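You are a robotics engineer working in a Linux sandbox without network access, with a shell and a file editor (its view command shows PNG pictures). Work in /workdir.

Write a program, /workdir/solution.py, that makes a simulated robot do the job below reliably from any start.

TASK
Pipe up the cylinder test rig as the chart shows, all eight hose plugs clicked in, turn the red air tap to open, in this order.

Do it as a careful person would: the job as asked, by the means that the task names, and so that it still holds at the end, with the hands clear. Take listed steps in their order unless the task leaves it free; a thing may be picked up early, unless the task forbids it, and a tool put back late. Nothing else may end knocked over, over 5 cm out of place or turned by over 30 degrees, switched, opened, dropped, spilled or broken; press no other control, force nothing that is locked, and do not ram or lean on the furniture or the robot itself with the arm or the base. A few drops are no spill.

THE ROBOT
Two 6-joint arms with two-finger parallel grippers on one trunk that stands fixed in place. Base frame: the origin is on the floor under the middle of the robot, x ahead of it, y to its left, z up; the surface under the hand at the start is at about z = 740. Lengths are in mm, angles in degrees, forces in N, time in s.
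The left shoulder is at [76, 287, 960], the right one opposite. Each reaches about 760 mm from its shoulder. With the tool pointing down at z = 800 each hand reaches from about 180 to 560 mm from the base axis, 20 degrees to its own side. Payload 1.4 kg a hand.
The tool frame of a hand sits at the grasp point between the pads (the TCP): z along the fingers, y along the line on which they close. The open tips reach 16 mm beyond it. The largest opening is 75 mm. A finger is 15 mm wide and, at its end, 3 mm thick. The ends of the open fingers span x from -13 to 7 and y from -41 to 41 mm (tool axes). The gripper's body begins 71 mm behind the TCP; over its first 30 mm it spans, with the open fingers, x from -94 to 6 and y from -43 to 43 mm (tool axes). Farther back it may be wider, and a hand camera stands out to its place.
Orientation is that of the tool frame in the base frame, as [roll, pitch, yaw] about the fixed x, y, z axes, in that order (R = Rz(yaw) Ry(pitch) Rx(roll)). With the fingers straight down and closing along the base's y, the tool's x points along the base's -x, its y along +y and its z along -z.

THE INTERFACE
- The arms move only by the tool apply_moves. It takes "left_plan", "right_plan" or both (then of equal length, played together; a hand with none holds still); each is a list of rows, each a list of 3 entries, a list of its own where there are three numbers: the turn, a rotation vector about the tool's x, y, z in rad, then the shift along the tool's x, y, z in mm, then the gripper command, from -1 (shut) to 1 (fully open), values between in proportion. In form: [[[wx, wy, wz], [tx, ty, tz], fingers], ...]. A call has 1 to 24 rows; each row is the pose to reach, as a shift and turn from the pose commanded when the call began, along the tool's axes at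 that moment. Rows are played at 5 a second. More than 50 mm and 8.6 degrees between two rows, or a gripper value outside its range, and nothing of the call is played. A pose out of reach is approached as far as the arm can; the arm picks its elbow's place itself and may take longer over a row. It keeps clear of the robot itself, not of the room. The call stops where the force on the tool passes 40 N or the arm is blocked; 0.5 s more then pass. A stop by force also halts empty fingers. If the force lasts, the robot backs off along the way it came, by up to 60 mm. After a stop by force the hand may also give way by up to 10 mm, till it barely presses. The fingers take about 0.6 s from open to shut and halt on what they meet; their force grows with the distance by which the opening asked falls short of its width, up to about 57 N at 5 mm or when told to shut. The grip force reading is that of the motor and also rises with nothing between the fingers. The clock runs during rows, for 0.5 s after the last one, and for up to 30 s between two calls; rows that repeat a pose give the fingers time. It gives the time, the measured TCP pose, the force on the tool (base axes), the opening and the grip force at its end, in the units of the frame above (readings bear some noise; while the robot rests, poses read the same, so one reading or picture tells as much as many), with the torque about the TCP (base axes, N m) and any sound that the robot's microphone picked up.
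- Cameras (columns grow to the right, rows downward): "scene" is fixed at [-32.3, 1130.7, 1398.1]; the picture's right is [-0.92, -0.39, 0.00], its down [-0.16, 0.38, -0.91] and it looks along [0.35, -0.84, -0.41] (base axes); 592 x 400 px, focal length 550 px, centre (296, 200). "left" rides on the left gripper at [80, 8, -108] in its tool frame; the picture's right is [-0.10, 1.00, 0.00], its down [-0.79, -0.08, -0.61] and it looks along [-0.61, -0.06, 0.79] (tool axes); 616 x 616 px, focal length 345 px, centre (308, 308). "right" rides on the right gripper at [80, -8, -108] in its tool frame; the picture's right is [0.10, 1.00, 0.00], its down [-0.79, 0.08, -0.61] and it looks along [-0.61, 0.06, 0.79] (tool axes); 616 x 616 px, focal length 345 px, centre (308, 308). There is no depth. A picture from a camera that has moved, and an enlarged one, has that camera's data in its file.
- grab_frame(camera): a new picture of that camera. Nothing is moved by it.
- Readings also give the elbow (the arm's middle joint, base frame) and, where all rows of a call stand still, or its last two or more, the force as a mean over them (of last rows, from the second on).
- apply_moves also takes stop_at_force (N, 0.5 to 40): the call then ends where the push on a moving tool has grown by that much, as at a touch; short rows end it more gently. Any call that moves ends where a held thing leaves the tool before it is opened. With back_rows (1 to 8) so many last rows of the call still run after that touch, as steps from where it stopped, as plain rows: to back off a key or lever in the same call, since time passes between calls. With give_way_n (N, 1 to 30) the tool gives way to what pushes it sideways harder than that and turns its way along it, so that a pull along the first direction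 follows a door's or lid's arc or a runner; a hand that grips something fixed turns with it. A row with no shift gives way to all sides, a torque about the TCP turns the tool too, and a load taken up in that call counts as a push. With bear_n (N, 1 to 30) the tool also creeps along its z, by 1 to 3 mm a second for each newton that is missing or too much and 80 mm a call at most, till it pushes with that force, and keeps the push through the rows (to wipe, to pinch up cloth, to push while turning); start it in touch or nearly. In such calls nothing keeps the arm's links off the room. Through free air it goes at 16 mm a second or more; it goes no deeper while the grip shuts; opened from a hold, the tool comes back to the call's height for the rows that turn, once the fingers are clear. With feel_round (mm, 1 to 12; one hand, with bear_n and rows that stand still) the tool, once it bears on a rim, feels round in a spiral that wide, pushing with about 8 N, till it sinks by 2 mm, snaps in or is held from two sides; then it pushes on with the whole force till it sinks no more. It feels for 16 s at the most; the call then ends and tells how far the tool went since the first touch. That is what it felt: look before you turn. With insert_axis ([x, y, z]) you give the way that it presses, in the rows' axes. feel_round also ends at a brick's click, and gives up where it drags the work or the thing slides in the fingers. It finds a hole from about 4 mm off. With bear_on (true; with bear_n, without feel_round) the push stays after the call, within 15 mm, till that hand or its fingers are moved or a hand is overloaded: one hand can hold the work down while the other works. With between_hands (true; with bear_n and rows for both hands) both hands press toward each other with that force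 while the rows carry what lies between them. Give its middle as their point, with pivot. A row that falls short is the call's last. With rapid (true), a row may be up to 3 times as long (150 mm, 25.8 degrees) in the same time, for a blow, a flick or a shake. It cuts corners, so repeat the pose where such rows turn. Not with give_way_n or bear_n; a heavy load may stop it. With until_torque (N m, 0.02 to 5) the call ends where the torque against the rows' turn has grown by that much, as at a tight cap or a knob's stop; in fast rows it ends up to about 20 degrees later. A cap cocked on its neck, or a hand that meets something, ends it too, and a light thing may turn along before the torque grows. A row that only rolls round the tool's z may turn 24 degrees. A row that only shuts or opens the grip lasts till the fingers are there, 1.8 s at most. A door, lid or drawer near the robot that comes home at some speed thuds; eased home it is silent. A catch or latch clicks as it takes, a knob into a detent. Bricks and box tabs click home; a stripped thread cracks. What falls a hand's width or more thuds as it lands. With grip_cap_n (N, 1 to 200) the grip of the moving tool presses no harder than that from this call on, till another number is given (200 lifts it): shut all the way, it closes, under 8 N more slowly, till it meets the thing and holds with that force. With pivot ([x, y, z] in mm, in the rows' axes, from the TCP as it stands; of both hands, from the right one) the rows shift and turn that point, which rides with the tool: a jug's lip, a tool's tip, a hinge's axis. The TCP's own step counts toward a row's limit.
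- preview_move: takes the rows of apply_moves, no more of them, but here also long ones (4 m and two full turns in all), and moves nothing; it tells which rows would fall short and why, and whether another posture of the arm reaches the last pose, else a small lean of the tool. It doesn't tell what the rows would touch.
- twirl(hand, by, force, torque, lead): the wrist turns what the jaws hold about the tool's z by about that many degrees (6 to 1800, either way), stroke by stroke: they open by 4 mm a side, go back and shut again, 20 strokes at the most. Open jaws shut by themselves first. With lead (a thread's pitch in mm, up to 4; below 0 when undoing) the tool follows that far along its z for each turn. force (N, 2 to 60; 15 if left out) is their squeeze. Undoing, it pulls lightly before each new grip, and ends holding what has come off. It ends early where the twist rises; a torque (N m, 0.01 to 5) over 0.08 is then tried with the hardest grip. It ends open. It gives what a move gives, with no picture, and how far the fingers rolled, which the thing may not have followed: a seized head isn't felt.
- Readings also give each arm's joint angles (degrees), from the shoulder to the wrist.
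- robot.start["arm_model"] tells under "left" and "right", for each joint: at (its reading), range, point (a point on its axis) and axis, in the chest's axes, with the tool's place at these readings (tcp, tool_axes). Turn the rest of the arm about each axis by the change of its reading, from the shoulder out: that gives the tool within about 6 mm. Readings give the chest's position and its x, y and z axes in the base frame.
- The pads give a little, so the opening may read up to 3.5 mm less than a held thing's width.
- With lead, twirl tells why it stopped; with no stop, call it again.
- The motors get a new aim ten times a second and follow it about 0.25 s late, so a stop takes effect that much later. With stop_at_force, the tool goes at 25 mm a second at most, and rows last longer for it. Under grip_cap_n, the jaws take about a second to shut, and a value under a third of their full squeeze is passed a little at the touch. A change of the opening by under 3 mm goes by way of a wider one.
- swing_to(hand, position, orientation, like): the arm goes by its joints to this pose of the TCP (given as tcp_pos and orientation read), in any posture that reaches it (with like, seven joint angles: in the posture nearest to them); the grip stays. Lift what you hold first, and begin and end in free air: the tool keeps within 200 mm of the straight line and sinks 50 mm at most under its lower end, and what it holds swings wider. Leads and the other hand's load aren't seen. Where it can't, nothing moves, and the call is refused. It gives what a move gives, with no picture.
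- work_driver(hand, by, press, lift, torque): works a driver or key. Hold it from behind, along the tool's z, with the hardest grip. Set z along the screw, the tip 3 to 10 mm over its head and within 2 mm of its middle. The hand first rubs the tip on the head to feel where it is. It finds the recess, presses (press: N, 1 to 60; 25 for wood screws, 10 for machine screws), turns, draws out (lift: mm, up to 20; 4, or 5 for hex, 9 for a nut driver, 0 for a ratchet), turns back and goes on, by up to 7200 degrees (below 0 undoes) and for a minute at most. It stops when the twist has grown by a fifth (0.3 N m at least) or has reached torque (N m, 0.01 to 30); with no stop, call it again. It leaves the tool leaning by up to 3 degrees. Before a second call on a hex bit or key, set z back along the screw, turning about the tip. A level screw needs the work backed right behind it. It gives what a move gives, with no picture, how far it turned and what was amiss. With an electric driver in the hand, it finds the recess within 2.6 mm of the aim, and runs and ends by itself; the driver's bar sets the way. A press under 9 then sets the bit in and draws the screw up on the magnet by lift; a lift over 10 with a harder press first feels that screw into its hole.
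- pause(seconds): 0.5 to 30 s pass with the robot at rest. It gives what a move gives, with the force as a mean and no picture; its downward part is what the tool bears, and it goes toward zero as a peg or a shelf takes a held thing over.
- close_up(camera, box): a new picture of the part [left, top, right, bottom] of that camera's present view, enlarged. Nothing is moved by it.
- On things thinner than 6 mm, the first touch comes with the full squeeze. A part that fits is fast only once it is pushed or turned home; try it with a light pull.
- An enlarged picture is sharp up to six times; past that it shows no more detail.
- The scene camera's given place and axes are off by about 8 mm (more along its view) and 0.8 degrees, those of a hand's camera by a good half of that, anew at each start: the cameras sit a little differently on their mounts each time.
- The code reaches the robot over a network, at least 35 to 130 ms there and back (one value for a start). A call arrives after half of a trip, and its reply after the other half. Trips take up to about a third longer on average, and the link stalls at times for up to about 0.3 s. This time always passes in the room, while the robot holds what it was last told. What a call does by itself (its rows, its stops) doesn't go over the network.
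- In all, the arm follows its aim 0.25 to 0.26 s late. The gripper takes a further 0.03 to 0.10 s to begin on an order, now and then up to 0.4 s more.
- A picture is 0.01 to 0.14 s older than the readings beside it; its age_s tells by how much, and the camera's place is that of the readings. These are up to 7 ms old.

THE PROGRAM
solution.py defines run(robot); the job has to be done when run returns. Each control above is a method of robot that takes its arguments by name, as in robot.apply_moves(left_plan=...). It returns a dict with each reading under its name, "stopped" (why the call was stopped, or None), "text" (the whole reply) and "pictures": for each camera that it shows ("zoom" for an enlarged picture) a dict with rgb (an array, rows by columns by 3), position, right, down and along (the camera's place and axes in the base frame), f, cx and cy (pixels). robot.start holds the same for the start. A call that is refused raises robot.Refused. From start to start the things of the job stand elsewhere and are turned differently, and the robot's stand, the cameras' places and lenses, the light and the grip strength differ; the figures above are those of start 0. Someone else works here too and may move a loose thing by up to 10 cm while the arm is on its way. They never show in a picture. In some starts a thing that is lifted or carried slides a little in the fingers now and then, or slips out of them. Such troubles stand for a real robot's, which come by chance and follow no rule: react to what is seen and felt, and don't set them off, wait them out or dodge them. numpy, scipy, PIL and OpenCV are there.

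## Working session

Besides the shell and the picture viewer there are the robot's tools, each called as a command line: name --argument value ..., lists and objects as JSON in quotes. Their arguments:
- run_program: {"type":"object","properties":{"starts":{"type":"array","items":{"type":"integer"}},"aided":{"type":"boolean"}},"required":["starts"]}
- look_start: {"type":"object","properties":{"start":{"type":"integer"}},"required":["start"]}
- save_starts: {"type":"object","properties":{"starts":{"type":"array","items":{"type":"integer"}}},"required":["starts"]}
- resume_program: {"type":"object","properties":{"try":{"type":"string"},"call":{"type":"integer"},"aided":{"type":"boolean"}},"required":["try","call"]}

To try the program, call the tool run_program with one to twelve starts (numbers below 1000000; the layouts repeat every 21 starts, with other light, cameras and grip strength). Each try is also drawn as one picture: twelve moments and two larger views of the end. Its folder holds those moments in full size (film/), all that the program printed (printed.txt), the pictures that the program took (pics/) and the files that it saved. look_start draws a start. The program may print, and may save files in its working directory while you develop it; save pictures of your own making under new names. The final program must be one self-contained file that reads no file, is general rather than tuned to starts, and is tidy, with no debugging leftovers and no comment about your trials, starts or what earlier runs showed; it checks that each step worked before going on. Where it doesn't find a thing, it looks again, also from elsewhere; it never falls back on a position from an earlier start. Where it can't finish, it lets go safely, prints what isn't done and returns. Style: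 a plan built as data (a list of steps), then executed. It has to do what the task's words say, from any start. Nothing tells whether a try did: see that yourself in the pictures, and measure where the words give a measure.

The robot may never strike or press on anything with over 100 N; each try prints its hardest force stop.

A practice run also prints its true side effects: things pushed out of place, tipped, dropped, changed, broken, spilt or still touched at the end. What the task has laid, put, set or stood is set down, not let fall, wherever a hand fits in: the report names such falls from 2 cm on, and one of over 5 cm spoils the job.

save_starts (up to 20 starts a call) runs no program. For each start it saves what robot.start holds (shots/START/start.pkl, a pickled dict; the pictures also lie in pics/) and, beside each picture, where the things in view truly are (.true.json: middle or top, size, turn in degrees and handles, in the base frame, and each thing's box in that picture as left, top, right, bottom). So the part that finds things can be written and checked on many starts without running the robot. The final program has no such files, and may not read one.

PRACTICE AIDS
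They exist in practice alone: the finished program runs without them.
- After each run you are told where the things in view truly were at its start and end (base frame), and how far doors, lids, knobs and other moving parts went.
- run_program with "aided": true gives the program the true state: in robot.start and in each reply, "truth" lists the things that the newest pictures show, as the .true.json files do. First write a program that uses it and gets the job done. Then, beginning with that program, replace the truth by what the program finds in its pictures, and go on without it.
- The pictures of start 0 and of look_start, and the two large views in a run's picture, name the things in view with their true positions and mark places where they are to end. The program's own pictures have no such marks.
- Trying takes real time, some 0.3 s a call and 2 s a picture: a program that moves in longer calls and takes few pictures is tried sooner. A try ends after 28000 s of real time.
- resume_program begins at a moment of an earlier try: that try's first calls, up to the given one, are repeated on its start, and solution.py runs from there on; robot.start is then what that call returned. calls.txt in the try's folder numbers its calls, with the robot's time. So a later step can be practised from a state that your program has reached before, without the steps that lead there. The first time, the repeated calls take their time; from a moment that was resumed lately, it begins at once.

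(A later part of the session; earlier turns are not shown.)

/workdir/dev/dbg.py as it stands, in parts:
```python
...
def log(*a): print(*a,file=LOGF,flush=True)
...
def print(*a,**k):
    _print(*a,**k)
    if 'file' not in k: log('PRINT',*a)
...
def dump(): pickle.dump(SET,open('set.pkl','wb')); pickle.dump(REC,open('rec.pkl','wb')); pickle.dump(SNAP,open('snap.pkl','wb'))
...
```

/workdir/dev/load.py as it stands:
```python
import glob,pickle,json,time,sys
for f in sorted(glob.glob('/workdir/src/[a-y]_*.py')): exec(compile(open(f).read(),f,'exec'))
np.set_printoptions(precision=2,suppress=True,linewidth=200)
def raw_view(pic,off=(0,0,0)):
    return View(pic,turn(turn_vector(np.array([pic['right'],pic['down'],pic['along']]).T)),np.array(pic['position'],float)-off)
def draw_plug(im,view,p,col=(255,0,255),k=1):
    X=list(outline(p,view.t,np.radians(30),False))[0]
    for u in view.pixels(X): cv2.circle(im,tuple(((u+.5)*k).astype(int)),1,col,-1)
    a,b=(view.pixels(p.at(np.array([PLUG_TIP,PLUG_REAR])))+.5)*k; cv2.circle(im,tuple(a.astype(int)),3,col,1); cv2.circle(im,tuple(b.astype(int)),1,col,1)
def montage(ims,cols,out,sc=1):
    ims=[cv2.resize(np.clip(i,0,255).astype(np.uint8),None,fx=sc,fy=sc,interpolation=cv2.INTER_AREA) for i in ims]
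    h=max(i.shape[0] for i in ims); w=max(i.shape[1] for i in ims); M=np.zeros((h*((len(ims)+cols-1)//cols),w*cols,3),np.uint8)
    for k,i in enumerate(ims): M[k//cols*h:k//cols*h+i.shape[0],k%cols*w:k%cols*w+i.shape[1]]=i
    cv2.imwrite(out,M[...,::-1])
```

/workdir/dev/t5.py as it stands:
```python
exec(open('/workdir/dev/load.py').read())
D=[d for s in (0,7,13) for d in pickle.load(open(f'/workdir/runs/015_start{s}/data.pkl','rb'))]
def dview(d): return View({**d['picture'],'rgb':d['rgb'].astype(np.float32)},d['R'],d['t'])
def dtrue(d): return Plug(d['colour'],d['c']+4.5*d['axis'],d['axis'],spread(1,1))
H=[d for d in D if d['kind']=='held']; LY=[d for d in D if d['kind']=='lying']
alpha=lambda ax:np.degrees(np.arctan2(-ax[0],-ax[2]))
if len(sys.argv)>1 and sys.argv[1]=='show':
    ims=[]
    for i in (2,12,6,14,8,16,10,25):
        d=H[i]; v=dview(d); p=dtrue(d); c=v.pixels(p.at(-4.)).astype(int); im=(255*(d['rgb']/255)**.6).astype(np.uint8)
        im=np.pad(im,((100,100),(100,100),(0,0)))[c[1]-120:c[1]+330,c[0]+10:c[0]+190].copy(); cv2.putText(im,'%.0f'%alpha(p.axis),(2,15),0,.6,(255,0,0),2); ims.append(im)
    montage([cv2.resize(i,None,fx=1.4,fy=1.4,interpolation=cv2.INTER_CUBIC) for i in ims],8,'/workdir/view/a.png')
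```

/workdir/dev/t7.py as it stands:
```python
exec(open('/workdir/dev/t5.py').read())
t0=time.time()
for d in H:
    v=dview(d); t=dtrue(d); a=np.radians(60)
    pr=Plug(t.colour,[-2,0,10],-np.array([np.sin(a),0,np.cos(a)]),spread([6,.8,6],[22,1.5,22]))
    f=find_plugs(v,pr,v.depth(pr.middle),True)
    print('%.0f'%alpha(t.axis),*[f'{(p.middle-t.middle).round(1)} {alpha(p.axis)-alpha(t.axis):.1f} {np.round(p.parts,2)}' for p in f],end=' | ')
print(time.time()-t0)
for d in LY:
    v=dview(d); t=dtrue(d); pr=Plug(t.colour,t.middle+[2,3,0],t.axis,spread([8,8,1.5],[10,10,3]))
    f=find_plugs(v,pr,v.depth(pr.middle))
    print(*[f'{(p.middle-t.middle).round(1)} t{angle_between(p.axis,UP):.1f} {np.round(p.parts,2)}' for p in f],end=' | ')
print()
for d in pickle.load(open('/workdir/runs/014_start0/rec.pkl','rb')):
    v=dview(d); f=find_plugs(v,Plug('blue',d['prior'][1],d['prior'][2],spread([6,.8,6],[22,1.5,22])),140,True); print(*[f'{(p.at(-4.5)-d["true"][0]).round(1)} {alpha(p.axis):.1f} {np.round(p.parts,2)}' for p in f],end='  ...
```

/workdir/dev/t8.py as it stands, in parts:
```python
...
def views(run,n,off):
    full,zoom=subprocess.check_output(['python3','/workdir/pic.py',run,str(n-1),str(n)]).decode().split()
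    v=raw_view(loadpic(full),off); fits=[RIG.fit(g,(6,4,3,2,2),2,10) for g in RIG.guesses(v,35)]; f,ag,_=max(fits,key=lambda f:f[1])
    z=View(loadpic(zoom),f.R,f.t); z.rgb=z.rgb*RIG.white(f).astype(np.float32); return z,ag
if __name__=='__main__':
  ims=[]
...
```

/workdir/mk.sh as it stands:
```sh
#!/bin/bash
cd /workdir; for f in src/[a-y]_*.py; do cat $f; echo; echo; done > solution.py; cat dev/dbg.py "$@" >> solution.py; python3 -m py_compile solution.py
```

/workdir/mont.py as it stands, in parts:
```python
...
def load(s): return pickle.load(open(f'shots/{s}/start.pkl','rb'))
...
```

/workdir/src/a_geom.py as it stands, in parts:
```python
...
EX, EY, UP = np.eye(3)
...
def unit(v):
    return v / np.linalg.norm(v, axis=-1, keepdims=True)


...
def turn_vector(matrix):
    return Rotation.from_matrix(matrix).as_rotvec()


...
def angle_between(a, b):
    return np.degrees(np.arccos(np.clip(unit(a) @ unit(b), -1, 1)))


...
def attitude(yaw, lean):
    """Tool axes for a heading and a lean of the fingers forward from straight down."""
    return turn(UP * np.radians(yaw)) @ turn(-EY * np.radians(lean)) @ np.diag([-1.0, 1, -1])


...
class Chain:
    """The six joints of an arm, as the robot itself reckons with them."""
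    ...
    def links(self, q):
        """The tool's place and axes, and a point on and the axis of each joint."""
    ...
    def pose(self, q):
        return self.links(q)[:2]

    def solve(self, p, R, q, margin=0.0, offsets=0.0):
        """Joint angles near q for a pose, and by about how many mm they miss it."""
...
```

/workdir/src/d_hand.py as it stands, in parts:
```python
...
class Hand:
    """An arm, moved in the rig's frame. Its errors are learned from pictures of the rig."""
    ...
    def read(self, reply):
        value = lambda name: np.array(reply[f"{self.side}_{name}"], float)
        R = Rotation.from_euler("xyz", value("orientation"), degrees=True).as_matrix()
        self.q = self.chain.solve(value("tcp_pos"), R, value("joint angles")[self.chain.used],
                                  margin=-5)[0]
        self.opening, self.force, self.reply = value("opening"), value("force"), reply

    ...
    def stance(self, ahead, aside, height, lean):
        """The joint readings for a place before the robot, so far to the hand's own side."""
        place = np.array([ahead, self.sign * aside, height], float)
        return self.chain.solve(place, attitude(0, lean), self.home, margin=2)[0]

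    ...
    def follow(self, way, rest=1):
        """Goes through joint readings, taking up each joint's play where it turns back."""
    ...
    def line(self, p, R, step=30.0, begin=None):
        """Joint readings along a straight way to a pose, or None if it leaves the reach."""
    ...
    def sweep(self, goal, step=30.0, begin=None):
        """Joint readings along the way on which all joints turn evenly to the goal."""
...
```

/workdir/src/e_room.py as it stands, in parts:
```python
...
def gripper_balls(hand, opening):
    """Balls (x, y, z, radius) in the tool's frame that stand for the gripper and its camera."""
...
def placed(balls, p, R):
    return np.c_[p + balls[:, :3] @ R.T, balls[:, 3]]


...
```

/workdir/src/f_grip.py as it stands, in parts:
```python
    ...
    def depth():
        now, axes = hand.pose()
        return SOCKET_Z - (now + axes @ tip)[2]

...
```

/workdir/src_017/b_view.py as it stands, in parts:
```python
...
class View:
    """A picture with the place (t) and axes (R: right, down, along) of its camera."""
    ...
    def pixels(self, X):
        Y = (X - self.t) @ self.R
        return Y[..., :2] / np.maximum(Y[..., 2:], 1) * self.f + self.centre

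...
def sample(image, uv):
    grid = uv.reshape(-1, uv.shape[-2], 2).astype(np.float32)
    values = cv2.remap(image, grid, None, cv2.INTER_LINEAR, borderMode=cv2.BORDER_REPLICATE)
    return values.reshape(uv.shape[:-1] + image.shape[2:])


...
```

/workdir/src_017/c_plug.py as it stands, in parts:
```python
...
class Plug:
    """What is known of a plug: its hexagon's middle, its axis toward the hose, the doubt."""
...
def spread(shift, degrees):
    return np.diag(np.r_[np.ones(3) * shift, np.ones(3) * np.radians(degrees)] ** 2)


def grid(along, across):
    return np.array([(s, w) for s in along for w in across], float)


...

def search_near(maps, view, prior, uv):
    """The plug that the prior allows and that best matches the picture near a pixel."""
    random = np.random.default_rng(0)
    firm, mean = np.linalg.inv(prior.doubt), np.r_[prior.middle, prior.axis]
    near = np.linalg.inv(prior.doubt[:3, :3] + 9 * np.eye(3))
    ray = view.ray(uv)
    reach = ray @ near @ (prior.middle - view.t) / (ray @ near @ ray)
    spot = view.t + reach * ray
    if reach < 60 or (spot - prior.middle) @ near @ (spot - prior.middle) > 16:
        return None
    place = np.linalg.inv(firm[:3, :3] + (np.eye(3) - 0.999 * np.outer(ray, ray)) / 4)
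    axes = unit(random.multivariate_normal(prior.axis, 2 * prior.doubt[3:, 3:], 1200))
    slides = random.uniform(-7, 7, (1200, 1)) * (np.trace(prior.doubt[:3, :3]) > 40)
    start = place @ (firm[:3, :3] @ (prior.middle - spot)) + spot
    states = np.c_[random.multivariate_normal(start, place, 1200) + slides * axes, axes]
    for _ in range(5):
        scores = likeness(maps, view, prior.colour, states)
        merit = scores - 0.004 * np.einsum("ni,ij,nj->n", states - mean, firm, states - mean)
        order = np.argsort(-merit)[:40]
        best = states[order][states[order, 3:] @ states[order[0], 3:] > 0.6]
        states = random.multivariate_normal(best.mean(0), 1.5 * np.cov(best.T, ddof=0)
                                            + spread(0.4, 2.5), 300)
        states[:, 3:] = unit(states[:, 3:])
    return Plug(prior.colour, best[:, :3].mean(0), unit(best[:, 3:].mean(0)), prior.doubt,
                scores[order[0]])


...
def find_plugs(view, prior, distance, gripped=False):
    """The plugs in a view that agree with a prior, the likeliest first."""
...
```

View /workdir/view/a.png

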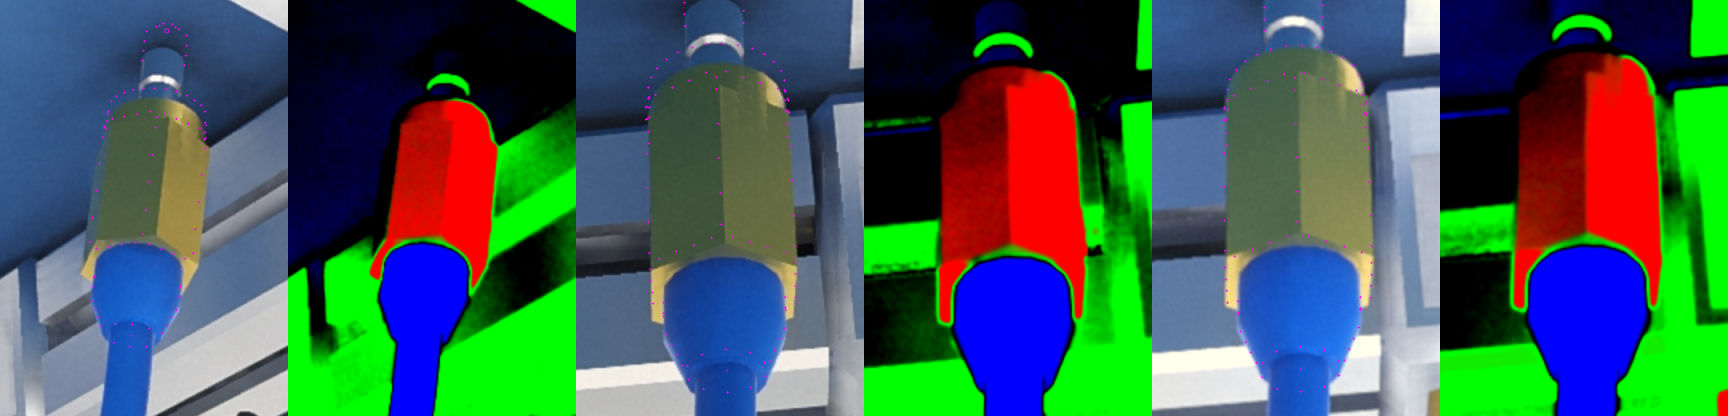

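```bash
cd /workdir && cat > dev/t9.py <<'E'
# builds a data set of standing plugs from logs
__name__='x'; exec(open('/workdir/dev/t8.py').read()); import re
D=[]
for run,off in (('018_start1',(519,-55,0)),('018_start3',(569,-55,0)),('018_start5',(569,-205,0)),('018_start2',(469,-155,0))):
    step=None; per={}
    for l in open(f'/workdir/runs/{run}/log.txt'):
        if l.startswith('STEP'): step=l.split()
        m=re.match(r'\s+loose #(\d+) agree (\d+) \[.\[([^\]]*)\].*? d\[([^\]]*)\] Ty(\S+)t(\d+)',l)
        if m and step[4] in '1234' and int(m[2])>130:
            est=np.array(m[3].split(),float); d=np.array(m[4].split(),float); key=(step[4],)
            if np.abs(d).max()>8 or per.get(key,0)>=4: continue
            per[key]=per.get(key,0)+1
            z,ag=views(run,int(m[1]),off); D.append((run,int(m[1]),step[1],z.picture,z.rgb.clip(0,255).astype(np.uint8),z.R,z.t,est-d,int(m[6])))
pickle.dump(D,open('/workdir/dev/standing.pkl','wb')); print(len(D))
E
python3 dev/t9.py; cat > dev/t10.py <<'E'
exec(open('/workdir/dev/load.py').read())
out=[];t0=time.time()
for run,n,col,pic,rgb,R,t,true,tilt in pickle.load(open('/workdir/dev/standing.pkl','rb')):
    z=View(pic,R,t); z.rgb=rgb.astype(np.float32); pr=Plug(col,true+[6,-5,8],UP,spread([15,15,10],[14,14,2]))
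    ps=find_plugs(z,pr,z.depth(pr.middle))
    if not ps: out.append([0,0,0,0,0]); continue
    p=ps[0]; d=p.at(-4.5)-true; ray=unit(true-t); out.append([p.score,*p.parts,np.linalg.norm(np.cross(d,ray)),angle_between(p.axis,UP)-tilt])
o=np.array(out); print(len(o),'t',(time.time()-t0)/len(o)); print('pct',np.percentile(o[:,0],[0,10,50]),np.percentile(o[:,1],[0,10,50]),np.percentile(o[:,2],[0,10,50]),'err',np.percentile(o[:,3],[50,90,100]),'tilt',np.percentile(abs(o[:,4]),[50,90,100]))
E
python3 dev/t10.py; python3 - <<'E'
def sub(f,a,b):
    s=open(f).read(); assert s.count(a)==1,(f,a,s.count(a)); open(f,'w').write(s.replace(a,b))
f='/workdir/src/c_plug.py'
s=open(f).read(); a=s.index("def grid("); b=s.index("def search_near(")
s=s[:a]+'''def grid(along, across, radius):
    return np.array([(s, w, max(radius ** 2 - w ** 2, 0) ** 0.5) for s in along for w in across])


# Patches on and around a plug (mm along, across, toward the eye), the map that they show or
# don't show, and their weight.
PATCHES = [
    (grid((-12.5, -7, -1, 3, 6.5), (-5.3, -2, 2, 5.3), 7), "brass", True, 4.0),
    (grid((-11, -5, 1, 7), (-10, 10), 0), "warm", False, 1.5),
    (grid((-18.5, -22), (-5.5, 0, 5.5), 7), "warm", False, 1.5),
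    (grid((-19, -21, -23, -25), (-1, 1), 3), "steel", True, 0.7),
    (grid((17, 21), (-7.5, 7.5), 0), "warm", False, 0.7),
    (grid((12, 14.5), (-2.5, 0, 2.5), 5.5), "hose", True, 2.0),
    (grid((18, 21, 24, 27), (0,), 3), "hose", True, 0.8),
]


def likeness(maps, view, colour, states):
    """From 0 to 1: how much the picture looks like plugs in these states (middle, axis)."""
    middle, axis = states[:, :3], states[:, 3:]
    side = unit(np.cross(axis, view.t - middle) + 1e-9)
    uv = view.pixels(middle)[:, None]
    ways = view.pixels(middle[:, None] + np.stack([axis, side, np.cross(side, axis)], 1)) - uv
    beyond = ways.copy()
    beyond[:, 2] *= np.sign((axis * (view.t - middle)).sum(1, keepdims=True))
    total = 0
    for points, name, wanted, weight in PATCHES:
        at = uv + points @ (ways if wanted else beyond)
        share = sample(maps[colour if name == "hose" else name], at).mean(1)
        total = total + weight * np.log(0.05 + 0.95 * (share if wanted else 1 - share))
    return np.exp(total / sum(patch[3] for patch in PATCHES))


'''+s[b:]
open(f,'w').write(s)
E
python3 dev/t10.py; cat dev/t1.py dev/t6.py
```

```text
34
34 t 0.45527799690470977
pct [0.5  0.53 0.65] [0.77 0.84 0.92] [0.35 0.38 0.51] err [ 2.06 55.06 56.98] tilt [ 3.66  7.58 10.36]
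34 t 0.4509092990089865
pct [0.59 0.67 0.7 ] [0.82 0.85 0.9 ] [0.46 0.55 0.61] err [ 0.64  0.92 55.22] tilt [0.3  1.08 4.43]
exec(open('/workdir/dev/load.py').read())
E=[];F=[];M=[];crops=[]; t0=time.time()
for tag,pic,w,R,t,TP,off in pickle.load(open('dev/set1.pkl','rb')):
    v=View(dict(pic,rgb=pic['rgb']*w),R,t+[0,0,2]); used=set()
    for p in lying_plugs(v,'yellow')+lying_plugs(v,'blue'):
        c=p.at(-4.5)+off; k=min(range(len(TP)),key=lambda k:np.linalg.norm(c-TP[k]['centre'])); t=TP[k]; e=c-t['centre']
        dy=(np.degrees(np.arctan2(p.axis[1],p.axis[0]))+90-t['yaw']+180)%360-180
        if np.linalg.norm(e)<15 and abs(dy)<30 and t['name'][0]==p.colour[0]: E.append(np.r_[e,dy,p.score,p.parts]); used.add(k)
        elif p.middle[0]<60 and not(-40<p.middle[1]<270 and p.middle[0]>-200):
            F.append((p.score,f'{tag}{p.colour[0]} {p.parts[0]:.2f} {p.parts[1]:.2f} e{np.linalg.norm(e):.0f}')); x,y=np.clip(v.pixels(p.middle).astype(int),25,590); crops.append((p.score,cv2.resize(v.rgb[y-24:y+25,x-18:x+19],None,fx=2,fy=2)))
    for k,t in enumerate(TP):
        u=v.pixels(np.array(t['centre'])-off)
        if k not in used and v.shows(u,25) and u[1]<250: M.append(tag)
E=np.array(E); print(len(E),time.time()-t0,np.median(E,0),E.std(0),np.percentile(E,[0,2,5,95,100],axis=0),sep='\n'); F.sort(reverse=True); print(len(F),[f'{a:.2f} {b}' for a,b in F[:16]],np.percentile([f[0] for f in F],[50,90])); print(len(M),M[:30])
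montage([c for _,c in sorted(crops,key=lambda c:-c[0])[:16]],16,'view/a.png')
exec(open('/workdir/dev/t5.py').read())
import collections
res=collections.defaultdict(list); ims=[]
for d in H+LY:
    v=dview(d); t=dtrue(d); g=d['kind']=='held'; maps=colour_maps(v.rgb,v.f/v.depth(t.middle))
    pr=Plug(t.colour,t.middle,t.axis,spread([1.5,1.5,1.5] if g else [3,3,1],[.7,1,.7] if g else [2,2,.7]))
    p0=pr if g else search_near(maps,v,pr,v.pixels(pr.middle))
    sh,p,roll=max((fit_outline(maps,v,pr,p0,r,g,(2.5,1.8,1.2,.8,.6)) for r in np.radians([0,15,30,45])),key=lambda f:f[0])
    sh,p,roll=fit_outline(maps,v,pr,p,roll,g,(.7,.7))
    B,m,st,sl,X=fit_outline.last; rad=unit(X-p.at(B[:,2]))
    for b,mi,s,slope,r in zip(B,m,st,sl,rad):
        if s<5: continue
        if abs(b[5])>0: key=('flank' if not b[6] else 'hexlong',round(b[2],1) if not b[6] else 0); res[key].append((mi,0,slope@r))
        else: res[('rim',round(b[2],2))].append((mi,slope@p.axis,slope@r))
    print(d['kind'][0],d['colour'][0],'%.2f'%sh,(p.middle-t.middle).round(1),'%.1f'%angle_between(p.axis,t.axis),end=' | ')
    im=(255*(d['rgb']/255)**.6).astype(np.uint8); im=cv2.resize(im,None,fx=1.5,fy=1.5)
    for u in v.pixels(outline(p,v.t,roll,g)[0]): cv2.circle(im,tuple(((u+.5)*1.5).astype(int)),1,(255,0,255),-1)
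    c=(v.pixels(p.at(-4.))*1.5).astype(int); ims.append(np.pad(im,((300,300),(300,300),(0,0)))[c[1]:c[1]+600,c[0]+190:c[0]+410])
print()
for k in sorted(res):
    A=np.array(res[k]); f=least_squares(lambda x:np.r_[A[:,1:]@x-A[:,0],x*.5],[0,0],loss='cauchy',f_scale=.7); print(k,len(A),'ds,dr',f.x,'mad px %.2f'%np.median(np.abs(f.fun)))
montage([ims[i] for i in (2,12,6,14,8,16,10,31,36)],9,'/workdir/view/a.png')
```

```bash
cd /workdir && cat > dev/e12.py <<'E'
def run(robot):
    out=[]; rnd=np.random.default_rng(1)
    hands={s:Hand(robot,s) for s in('left','right')}
    for side in hands:
        h=hands[side]; o=hands['right' if side=='left' else 'left']
        o.follow(o.sweep(o.stance(280,380,1020,0))); h.follow(h.sweep(h.stance(400,150,900,30)))
        p0,R0=h.chain.pose(h.command)
        for k in range(170):
            yaw=-h.sign*rnd.uniform(-35,85); lean=rnd.choice([rnd.uniform(35,72),rnd.uniform(35,72),rnd.uniform(-35,35)]); y=h.sign*rnd.uniform(-120,330); z=rnd.choice([rnd.uniform(755,830),rnd.uniform(755,830),rnd.uniform(830,1000)])
            R=attitude(yaw,lean); xs=np.arange(440,130,-13.)
            rows=[[turn_vector(R0.T@R).tolist(),(R0.T@(np.array([x,y,z])-p0)).tolist(),-0.2] for x in xs]
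            try: t=robot.preview_move(**{side+'_plan':rows})['text']
            except robot.Refused as e: t='REF '+str(e)
            out.append((side,yaw,lean,y,z,t))
    pickle.dump((out,{k:robot.start[k] for k in('arm_model','chest position')}),open('probe.pkl','wb'))
E
./mk.sh dev/e12.py; (python3 dev/t1.py; python3 dev/t7.py | tail -5) 2>&1 | cut -c1-330
```

```text
187
95.01677823066711
[ 0.1   0.09 -0.11  0.37  0.73  0.94  0.61]
[1.03 0.69 0.38 1.74 0.09 0.08 0.07]
[[-1.02 -1.15 -1.42 -6.04  0.38  0.58  0.28]
 [-0.75 -1.01 -1.15 -2.29  0.42  0.72  0.38]
 [-0.63 -0.81 -0.6  -1.75  0.55  0.75  0.5 ]
 [ 0.91  1.22  0.51  1.97  0.82  1.    0.7 ]
 [12.84  4.85  0.92 15.9   0.85  1.    0.74]]
526 ['0.68 17ly 0.89 0.58 e1', '0.63 17ly 0.87 0.53 e2', '0.56 4lb 0.72 0.62 e1', '0.56 0ry 0.82 0.47 e173', '0.55 17ly 0.82 0.44 e11', '0.53 12ly 0.80 0.44 e141', '0.53 5ry 0.80 0.44 e152', '0.51 7ry 0.74 0.48 e139', '0.51 7ry 0.77 0.44 e109', '0.51 15ly 0.81 0.39 e16', '0.51 7ry 0.73 0.49 e187', '0.51 15ly 0.76 0.45 e106', '0.
2 ['4l', '17l']
67 [ 0.2  0.9 -0.1] -0.7 [1.  0.8] | 67 [-0.3 -0.6 -0.1] -0.2 [1.   0.84] | 57 [-0.   0.3 -0.7] 0.0 [1.   0.78] | 58 [ 0.4 -0.4  0.3] -0.3 [0.97 0.8 ] | 78 [-0.1  0.3 -0.3] 0.2 [0.96 0.83] | 79 [-0.5 -0.8  0.3] -0.9 [0.97 0.81] | 64 [-0.2 -0.6  0.3] -0.3 [0.99 0.74] [-10.9  -1.2 -16.4] -73.9 [0.88 0.34] | 63 [-0.9 -0.5  0.4] -1.
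[-1.7  0.3  1.9] t90.2 [1.  0.8] | [-2.2  2.1  2. ] t81.6 [0.98 0.66] | [-1.4  2.   0.9] t83.1 [1.   0.79] | [-1.5  1.6  2. ] t90.1 [1.  0.8] | [-1.8 -0.6  1.2] t89.6 [1.   0.73] | [-1.4  1.7  0.8] t89.7 [1.   0.73] | [-3.   1.7  2.6] t91.4 [0.94 0.69] | [-3.7  0.3  2.2] t88.8 [1.   0.69] | [-2.3  0.1  1.5] t89.5 [1.   0.71] | [
[-0.2 -0.4 -0.5] 70.7 [0.99 0.78] | [ 0.2 -0.9 -0.1] 70.7 [0.99 0.79] | [ 0.6  0.4 -1.5] 70.7 [1.   0.77] | [ 0.3 -0.1  0. ] 70.6 [0.99 0.79] | [ 0.4 -1.2  0. ] 70.6 [0.99 0.79] | [ 1.3  1.1 -1.4] 70.7 [1.   0.77] | [ 0.7  0.8 -1. ] 68.6 [1.   0.76] | 
```

run_program --starts '[0]' --aided true

```text
start 0: the program ran to its end; ended at 33 s after 344 calls; force stops 0; side effects: none; picture: runs/019_start0/film.png
truly, at the start (base frame, mm): yellow air hose middle [432.0, 359.0, 744.0]; yellow hose plug middle [346.0, 400.0, 748.0], turned 81.0 degrees; yellow hose plug middle [337.0, 347.0, 748.0], turned 81.0 degrees; blue air hose middle [396.0, 261.0, 744.0]; blue hose plug middle [305.0, 291.0, 748.0], turned 88.0 degrees; blue hose plug middle [303.0, 237.0, 748.0], turned 88.0 degrees; yellow air hose middle [396.0, -195.0, 744.0]; yellow hose plug middle [318.0, -139.0, 748.0], turned 71.0 degrees; yellow hose plug middle [300.0, -190.0, 748.0], turned 71.0 degrees; blue air hose middle [554.0, -289.0, 744.0]; blue hose plug middle [477.0, -233.0, 748.0], turned 71.0 degrees; blue hose plug middle [459.0, -284.0, 748.0], turned 70.0 degrees; red air tap middle [516.0, -55.0, 796.0], turned to 0.0 degrees (shut 0.0, open -90.0); valve bonnet middle [331.0, -422.0, 767.0], turned 90.0 degrees; valve bonnet middle [394.0, -420.0, 767.0], turned 85.0 degrees
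truly, at the end (base frame, mm): yellow air hose middle [432.0, 359.0, 744.0]; yellow hose plug middle [346.0, 400.0, 748.0], turned 81.0 degrees; yellow hose plug middle [337.0, 347.0, 748.0], turned 81.0 degrees; blue air hose middle [396.0, 261.0, 744.0]; blue hose plug middle [305.0, 291.0, 748.0], turned 88.0 degrees; blue hose plug middle [303.0, 237.0, 748.0], turned 88.0 degrees; yellow air hose middle [396.0, -195.0, 744.0]; yellow hose plug middle [318.0, -139.0, 748.0], turned 71.0 degrees; yellow hose plug middle [300.0, -190.0, 748.0], turned 71.0 degrees; blue air hose middle [554.0, -289.0, 744.0]; blue hose plug middle [477.0, -233.0, 748.0], turned 71.0 degrees; blue hose plug middle [459.0, -284.0, 748.0], turned 70.0 degrees; red air tap middle [516.0, -55.0, 796.0], turned to 0.0 degrees (shut 0.0, open -90.0); valve bonnet middle [394.0, -420.0, 767.0], turned 85.0 degrees; valve bonnet middle [454.0, -422.0, 767.0], turned 91.0 degrees; valve bonnet middle [331.0, -422.0, 767.0], turned 90.0 degrees
truly, parts that move: red air tap turns from 0 (shut) to -90 (open) degrees: 0 at the start, 0 to 0 on the way, 0 at the end
```

```bash
cd /workdir && cat > dev/t11.py <<'E'
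exec(open('/workdir/dev/load.py').read()); import re,collections
out,st=pickle.load(open('/workdir/runs/019_start0/probe.pkl','rb'))
if __name__=='__main__':
  c=collections.Counter()
  for o in out:
    for m in re.findall(r'row \d+: ([^;)]*)',o[5]): c[re.sub(r'[\d.]+','N',m)]+=1
  print(c); print([o[5][:700] for o in out if 'body' in o[5]][0]); print({k:np.round(v,1).tolist() for k,v in st['arm_model']['left'].items() if k in('at','range','point','axis','tcp')})
E
python3 dev/t11.py
```

```text
Counter({"the arm would meet the robot's body": 233, 'joint N at its end (N is at the shoulder': 69, "the arm can't take that pose from this posture": 6, 'joint N, N at its end (N is at the shoulder': 5})
left hand would fall short: row 13, 14, 15, 16, 17, 18, 19, 20, 21, 22, 23, 24 (row 13: the arm would meet the robot's body; short by 7.0 mm and 0.0 degrees; no clear posture reaches the last pose from here)
{'at': [39.1, 7.2, 0.0, 85.3, 87.2, 89.5, 39.0], 'range': [[-148.0, 173.0], [-88.0, 118.0], [0.0, 0.0], [2.0, 175.0], [-88.0, 88.0], [2.0, 178.0], [-118.0, 118.0]], 'point': [[60.0, 300.0, -40.9], [75.5, 287.4, 0.0], [75.5, 287.4, 0.0], [101.3, 266.4, 261.9], [293.3, 110.3, 311.0], [324.2, 85.2, 237.1], [293.5, 109.8, 201.7]], 'axis': [[0.0, 0.0, -1.0], [0.6, 0.8, 0.0], [0.0, 0.0, 0.0], [0.6, 0.8, 0.0], [0.6, 0.8, 0.0], [0.8, -0.6, 0.0], [0.0, 0.0, 1.0]], 'tcp': [249.2, 108.7, 70.7]}
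```

```bash
cd /workdir && cat > dev/t12.py <<'E'
__name__='x'; exec(open('/workdir/dev/t11.py').read())
S=[]; xs=np.arange(440,130,-13.)
for side,yaw,lean,y,z,t in out:
    ch=Chain(st['arm_model'][side],np.array(st['chest position'])); sg=1 if side=='left' else -1
    m=re.search(r"short: row (\d+).*?\(row \d+: ([^;]*); short by ([\d.]+) mm and ([\d.]+)",t)
    if not m or 'body' not in m[2] or int(m[1])==1: continue
    x=xs[int(m[1])-1]+min(float(m[3]),13); R=attitude(yaw,lean); q,miss=ch.solve(np.array([x,y,z]),R,np.array([20.*sg,20,85,50,90,0]))
    if miss>.5: continue
    p,R,pts,ax=ch.links(q); cam=p+R@[86,8*sg,-120]
    S.append((sg,-sg*yaw,lean,x,y*sg,z,p,R,pts,cam,q,float(m[4])))
pickle.dump(S,open('/workdir/dev/body.pkl','wb')); print(len(S))
import matplotlib; matplotlib.use('Agg'); import matplotlib.pyplot as plt
f,a=plt.subplots(2,3,figsize=(14,8))
for k,(name,get) in enumerate((('cam',lambda s:s[9]),('j5',lambda s:s[8][4]),('j4',lambda s:s[8][3]))):
    X=np.array([get(s)*[1,s[0],1] for s in S]); L=[s[2] for s in S]
    a[0,k].scatter(X[:,1],X[:,0],c=L,s=12,cmap='jet'); a[0,k].set_title(name+' x vs y (lean)'); a[0,k].grid(); a[1,k].scatter(X[:,0],X[:,2],c=X[:,1],s=12,cmap='jet'); a[1,k].grid(); a[1,k].set_title('z vs x (y)')
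plt.tight_layout(); plt.savefig('/workdir/view/a.png',dpi=75)
E
python3 dev/t12.py
```

```text
232Traceback (most recent call last):
  File "/workdir/dev/t12.py", line 12, in <module>
    import matplotlib; matplotlib.use('Agg'); import matplotlib.pyplot as plt
    ^^^^^^^^^^^^^^^^^
ModuleNotFoundError: No module named 'matplotlib'
```

```bash
cd /workdir && cat > dev/t13.py <<'E'
exec(open('/workdir/dev/load.py').read()); S=pickle.load(open('/workdir/dev/body.pkl','rb')); ims=[]
for name,get in (('cam',lambda s:s[9]),('j5',lambda s:s[8][4]),('j4',lambda s:s[8][3])):
    im=np.full((620,420,3),255,np.uint8)
    for g in range(0,400,50): cv2.line(im,(0,g if g<300 else 0),(420,g if g<300 else 0),(220,220,220)); 
    for s in S:
        X=get(s)*[1,s[0],1]; c=cv2.applyColorMap(np.uint8([[np.clip((s[2]+35)*2.35,0,255)]]),cv2.COLORMAP_JET)[0,0][::-1].tolist()
        cv2.circle(im,(int(X[1]*.7+130),int(300-X[0])),2,c,-1); cv2.circle(im,(int(X[0]+100),int(620-(X[2]-700)*.6)),2,c,-1)
    cv2.putText(im,name,(5,15),0,.5,(0,0,0)); cv2.line(im,(130,0),(130,300),(0,0,0)); cv2.line(im,(100,320),(100,620),(0,0,0)); ims.append(im)
montage(ims,3,'/workdir/view/a.png')
E
python3 dev/t13.py
```

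```text
(no output)
```

View /workdir/view/a.png

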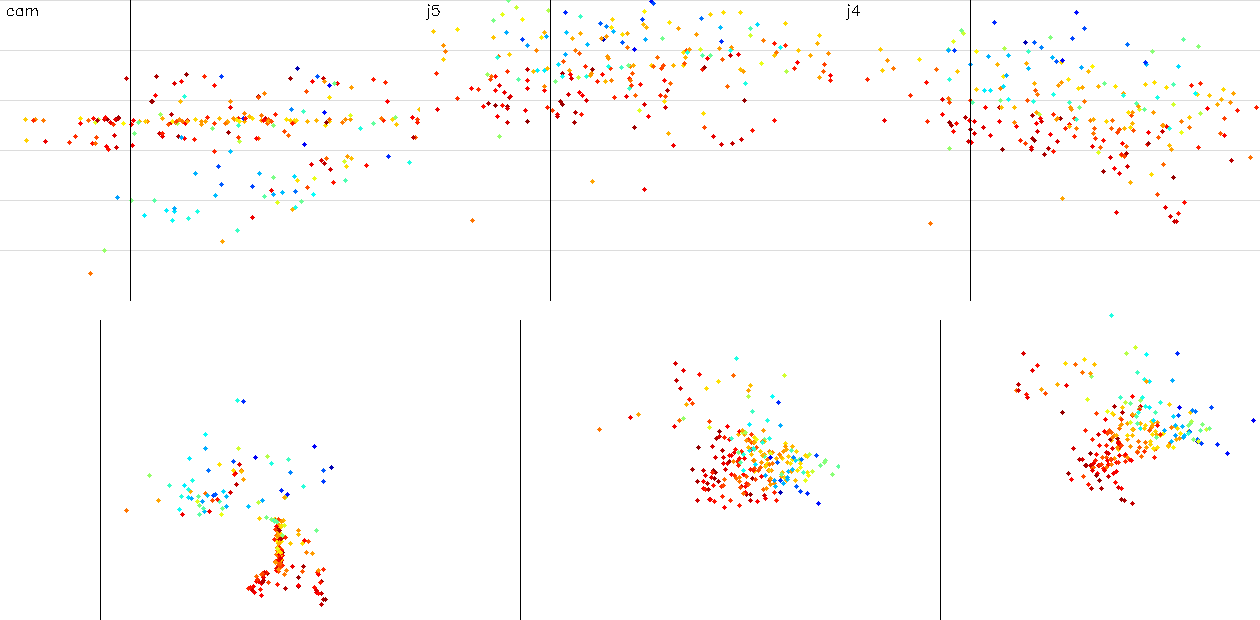

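```bash
cd /workdir && cat > dev/t14.py <<'E'
exec(open('/workdir/dev/load.py').read()); S=pickle.load(open('/workdir/dev/body.pkl','rb'))
class H: pass
B=[]
for s in S:
    h=H(); h.sign=s[0]; B.append(placed(gripper_balls(h,30),s[6],s[7]))
def gaps(v):
    lo=np.array([-300,-v[3],v[1]]); hi=np.array([v[0],v[3],v[2]]); o=[]
    for b in B:
        X=b[:,:3]; out=np.maximum(lo-X,X-hi); g=np.linalg.norm(np.maximum(out,0),axis=1)+np.minimum(out.max(1),0)-b[:,3]; o.append((g.min(),g.argmin()))
    return np.array(o)
f=least_squares(lambda v:gaps(v)[:,0]-v[4],[150,800,850,400,12],loss='cauchy',f_scale=2); print(f.x); g=gaps(f.x); r=g[:,0]-f.x[4]
print(np.percentile(r,[0,5,25,50,75,90,100]))
for s,ri,k,b in sorted(zip(S,r,g[:,1],B),key=lambda t:-t[1]):
    if ri>8: print('%.0f'%ri,np.round(s[:6]).astype(int),'cam',(s[9]*[1,s[0],1]).round(),'q',s[10].round(),s[11])
E
python3 dev/t14.py | sed 's/\. / /g;s/  */ /g' | cut -c1-130 | head -60
```

```text
[193.86 764.44 890.13 465.17 -29.91]
[-26.35 -5.61 -1.62 0.7 8.39 18.47 101.7 ]
102 [ 1 6 28 269 285 921] cam [138 307 986.] q [ 4 -31 142 41 89 -2.] 0.0
84 [ 1 67 9 171 300 962] cam [ 138 399 1067.] q [ 8 -37 132 79 82 -59.] 0.0
84 [ -1 84 64 148 128 986] cam [140 273 960.] q [ 30 -63 152 40 43 -31.] 0.0
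73 [ 1 14 49 282 237 935] cam [142 281 949.] q [ 17 -47 154 24 92 2.] 0.0
72 [ -1 28 40 264 243 911] cam [141 316 948.] q [ 9 -41 153 30 78 -14.] 0.0
68 [ 1 26 63 263 187 966] cam [135 259 945.] q [ 32 -61 159 20 96 3.] 0.0
67 [ 1 30 59 258 256 954] cam [135 337 943.] q [-10 -61 157 33 57 -24.] 0.0
57 [ -1 20 43 276 252 904] cam [143 310 934.] q [ 8 -42 156 24 81 -9.] 0.0
53 [ -1 37 36 226 148 914] cam [119 239 960.] q [ 44 -35 148 30 94 6.] 0.0
49 [ 1 20 67 269 220 958] cam [137 277 925.] q [ 22 -70 164 19 92 1.] 0.0
47 [ -1 52 -16 167 326 925] cam [ 144 370 1064.] q [ 15 -17 137 74 100 -36.] 0.0
37 [ -1 2 65 275 275 940] cam [130 287 913.] q [ 14 -71 166 21 102 6.] 0.0
28 [ -1 27 41 215 158 881] cam [ 91 232 914.] q [ 51 -41 160 22 105 18.] 0.0
27 [ 1 65 37 186 179 905] cam [134 310 949.] q [ 32 -48 154 41 71 -27.] 0.0
25 [ 1 48 48 198 321 896] cam [106 435 911.] q [ -51 -30 151 68 42 -103.] 0.0
24 [ -1 -16 58 261 324 910] cam [117 291 900.] q [ 6 -68 168 24 108 12.] 0.0
23 [ -1 72 25 199 300 901] cam [168 425 973.] q [-13 -32 145 65 65 -85.] 0.0
23 [ 1 16 52 252 207 893] cam [112 254 899.] q [ 35 -54 166 17 105 13.] 0.0
21 [ 1 -33 6 193 310 899] cam [ 105 263 1008.] q [ -9 -27 143 58 93 24.] 0.0
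21 [ 1 -3 17 216 243 817] cam [ 98 245 907.] q [ 21 -18 159 24 97 23.] 0.0
21 [ 1 5 14 231 289 801] cam [120 307 897.] q [ 4 -10 158 18 90 -1.] 0.0
20 [ -1 79 -15 225 77 792] cam [223 130 930.] q [ 59 37 106 51 95 -19.] 0.0
19 [ 1 85 -30 225 223 807] cam [232 239 954.] q [ 48 27 129 49 107 -33.] 0.0
19 [ -1 78 18 232 174 761] cam [216 292 849.] q [ 35 9 154 4 78 -42.] 0.0
17 [ 1 51 -20 206 242 766] cam [187 278 908.] q [ 33 27 135 36 96 -17.] 0.0
16 [ -1 84 -12 222 208 815] cam [224 268 950.] q [ 45 11 137 41 97 -39.] 0.0
16 [ 1 77 12 205 139 868] cam [189 247 967.] q [ 49 -8 138 40 84 -28.] 0.0
15 [ 1 50 -17 206 120 776] cam [181 162 915.] q [ 51 35 116 46 90 1.] 0.0
15 [ -1 84 56 232 -42 789] cam [224 106 785.] q [ 55 25 148 -46 67 -17.] 0.0
15 [ 1 75 46 238 49 792] cam [207 192 813.] q [ 47 10 158 -31 70 -20.] 0.0
15 [ 1 73 36 236 149 782] cam [203 285 828.] q [ 30 -1 163 -11 66 -37.] 0.0
15 [ 1 82 44 232 133 756] cam [219 278 783.] q [ 28 14 166 -30 56 -45.] 0.0
15 [ 1 80 56 235 218 783] cam [217 364 779.] q [-11 10 162 9 34 -91.] 0.0
15 [ -1 71 40 238 -66 806] cam [199 72 842.] q [ 63 22 130 -11 85 -6.] 0.0
15 [ 1 80 60 235 115 792] cam [218 261 777.] q [ 22 14 172 -49 43 -38.] 0.0
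15 [ -1 62 -7 216 166 816] cam [190 231 946.] q [ 46 15 130 42 92 -16.] 0.0
15 [ -1 75 51 238 108 824] cam [208 253 831.] q [ 31 -9 167 -20 57 -31.] 0.0
14 [ 1 71 23 219 -78 827] cam [186 44 904.] q [ 67 27 107 23 88 -4.] 0.0
14 [ -1 83 58 232 201 772] cam [221 348 763.] q [ -6 15 163 -1 32 -88.] 0.0
14 [ 1 72 51 240 41 771] cam [202 183 780.] q [ 48 21 161 -50 71 -16.] 0.0
14 [ -1 47 -3 212 10 775] cam [163 74 899.] q [ 60 38 104 41 89 13.] 0.0
14 [ -1 80 43 203 288 874] cam [185 432 904.] q [ -28 -18 148 65 50 -113.] 0.0
14 [ -1 83 -22 211 249 845] cam [215 284 989.] q [ 43 8 137 52 104 -38.] 0.0
13 [ 1 79 43 232 172 783] cam [212 316 811.] q [ 17 -1 167 -9 53 -54.] 0.0
13 [ -1 75 10 222 -25 819] cam [203 78 922.] q [ 64 29 105 36 88 -11.] 0.0
13 [ -1 71 44 237 3 823] cam [198 143 849.] q [ 55 7 147 -18 79 -12.] 0.0
12 [ 1 57 26 222 42 827] cam [159 156 896.] q [ 58 5 139 10 90 0.] 0.0
12 [ -1 39 0 209 84 768] cam [148 144 889.] q [ 53 27 125 29 90 14.] 0.0
12 [ 1 71 69 242 46 826] cam [204 184 789.] q [ 42 19 173 -78 62 -12.] 0.0
11 [ -1 66 9 206 230 857] cam [171 329 961.] q [ 29 -18 148 43 84 -37.] 0.0
11 [ 1 66 62 245 8 810] cam [192 144 789.] q [ 53 20 163 -65 79 -6.] 0.0
11 [ -1 67 39 239 279 789] cam [191 413 828.] q [-16 -4 162 17 51 -81.] 0.0
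10 [ 1 67 71 245 -103 813] cam [198 30 770.] q [ 64 35 145 -71 87 -1.] 0.0
10 [ 1 -33 2 204 277 797] cam [123 235 914.] q [ 1 -4 155 27 91 33.] 0.0
9 [ -1 26 -2 196 51 765] cam [127 93 889.] q [ 56 31 119 32 89 30.] 0.0
9 [ 1 80 71 237 89 806] cam [222 230 764.] q [ 25 30 174 -82 39 -26.] 0.0
9 [ 1 27 -2 197 141 783] cam [127 185 905.] q [ 45 16 137 28 89 18.] 0.0
9 [ 1 -22 -13 189 140 828] cam [133 126 964.] q [ 33 9 136 42 79 54.] 0.0
```

```bash
cd /workdir && cat > dev/t14.py <<'E'
exec(open('/workdir/dev/load.py').read()); S=pickle.load(open('/workdir/dev/body.pkl','rb'))
class H: pass
def balls(s,v):
    h=H(); h.sign=s[0]; b=gripper_balls(h,30); rail=[(x,sg*v[3],v[4],10) for sg in(-1,1) for x in (v[5],v[6])]
    return placed(np.r_[b,rail],s[6],s[7])
def gaps(v):
    o=[]
    for s in S:
        b=balls(s,v); X=b[:,:3]*[1,s[0],1]; gs=[]
        for lo,hi in (([-300,-450,v[1]],[v[0],450,v[2]]),([-300,v[8],800],[v[7],v[9],v[10]])):
            out=np.maximum(lo-X,X-hi); g=np.linalg.norm(np.maximum(out,0),axis=1)+np.minimum(out.max(1),0)-b[:,3]; gs.append((g.min(),g.argmin(),len(gs)))
        o.append(min(gs))
    return np.array(o)
v0=np.array([150,800,850,55,-90,-60,-25,110,250,350,980.])
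f=least_squares(lambda v:np.r_[gaps(v)[:,0]-12,(v-v0)/60],v0,loss='cauchy',f_scale=3); print(f.x); g=gaps(f.x); r=g[:,0]-12
print(np.percentile(r,[0,5,25,50,75,90,100]),np.bincount(g[:,2].astype(int)),(g[:,1]>=len(balls(S[0],v0))-4).sum())
for s,ri,k in sorted(zip(S,r,g[:,2]),key=lambda t:-t[1]):
    if abs(ri)>8: print('%.0f'%ri,k,np.round(s[:6]).astype(int),'cam',(s[9]*[1,s[0],1]).round(),'q',s[10].round(),s[11])
E
python3 dev/t14.py | sed 's/\. / /g;s/  */ /g' | cut -c1-130 | head -24
```

```text
[151.81 800.66 850.2 56.58 -49.94 -60.97 -0.6 109.7 269.39 316.96 981.68]
[-22.8 -5.06 -1.58 0.01 1.47 3.37 21.19] [202 30] 66
21 0.0 [ 1 77 12 205 139 868] cam [189 247 967.] q [ 49 -8 138 40 84 -28.] 0.0
18 0.0 [ -1 66 9 206 230 857] cam [171 329 961.] q [ 29 -18 148 43 84 -37.] 0.0
10 1.0 [ -1 27 41 215 158 881] cam [ 91 232 914.] q [ 51 -41 160 22 105 18.] 0.0
10 1.0 [ -1 80 43 203 288 874] cam [185 432 904.] q [ -28 -18 148 65 50 -113.] 0.0
9 0.0 [ 1 -22 -13 189 140 828] cam [133 126 964.] q [ 33 9 136 42 79 54.] 0.0
8 0.0 [ -1 -21 -22 190 254 827] cam [156 250 971.] q [ 2 13 137 50 81 21.] 0.0
8 1.0 [ 1 67 9 171 300 962] cam [ 138 399 1067.] q [ 8 -37 132 79 82 -59.] 0.0
-9 0.0 [ -1 -21 61 301 123 757] cam [161 78 741.] q [ 60 31 144 -10 150 73.] 0.0
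-11 0.0 [ 1 56 69 297 -85 771] cam [224 38 734.] q [ 59 45 140 -74 93 1.] 0.0
-12 1.0 [ 1 16 52 252 207 893] cam [112 254 899.] q [ 35 -54 166 17 105 13.] 0.0
-15 1.0 [ -1 -31 31 241 327 817] cam [121 263 876.] q [ -1 -26 166 13 105 27.] 0.0
-18 1.0 [ 1 5 14 231 289 801] cam [120 307 897.] q [ 4 -10 158 18 90 -1.] 0.0
-19 0.0 [ 1 42 67 323 -108 757] cam [222 -5 726.] q [ 63 48 129 -62 109 8.] 0.0
-21 1.0 [ -1 -16 58 261 324 910] cam [117 291 900.] q [ 6 -68 168 24 108 12.] 0.0
-23 0.0 [ -1 17 71 358 31 777] cam [225 80 734.] q [ 55 43 148 -78 125 14.] 0.0
```

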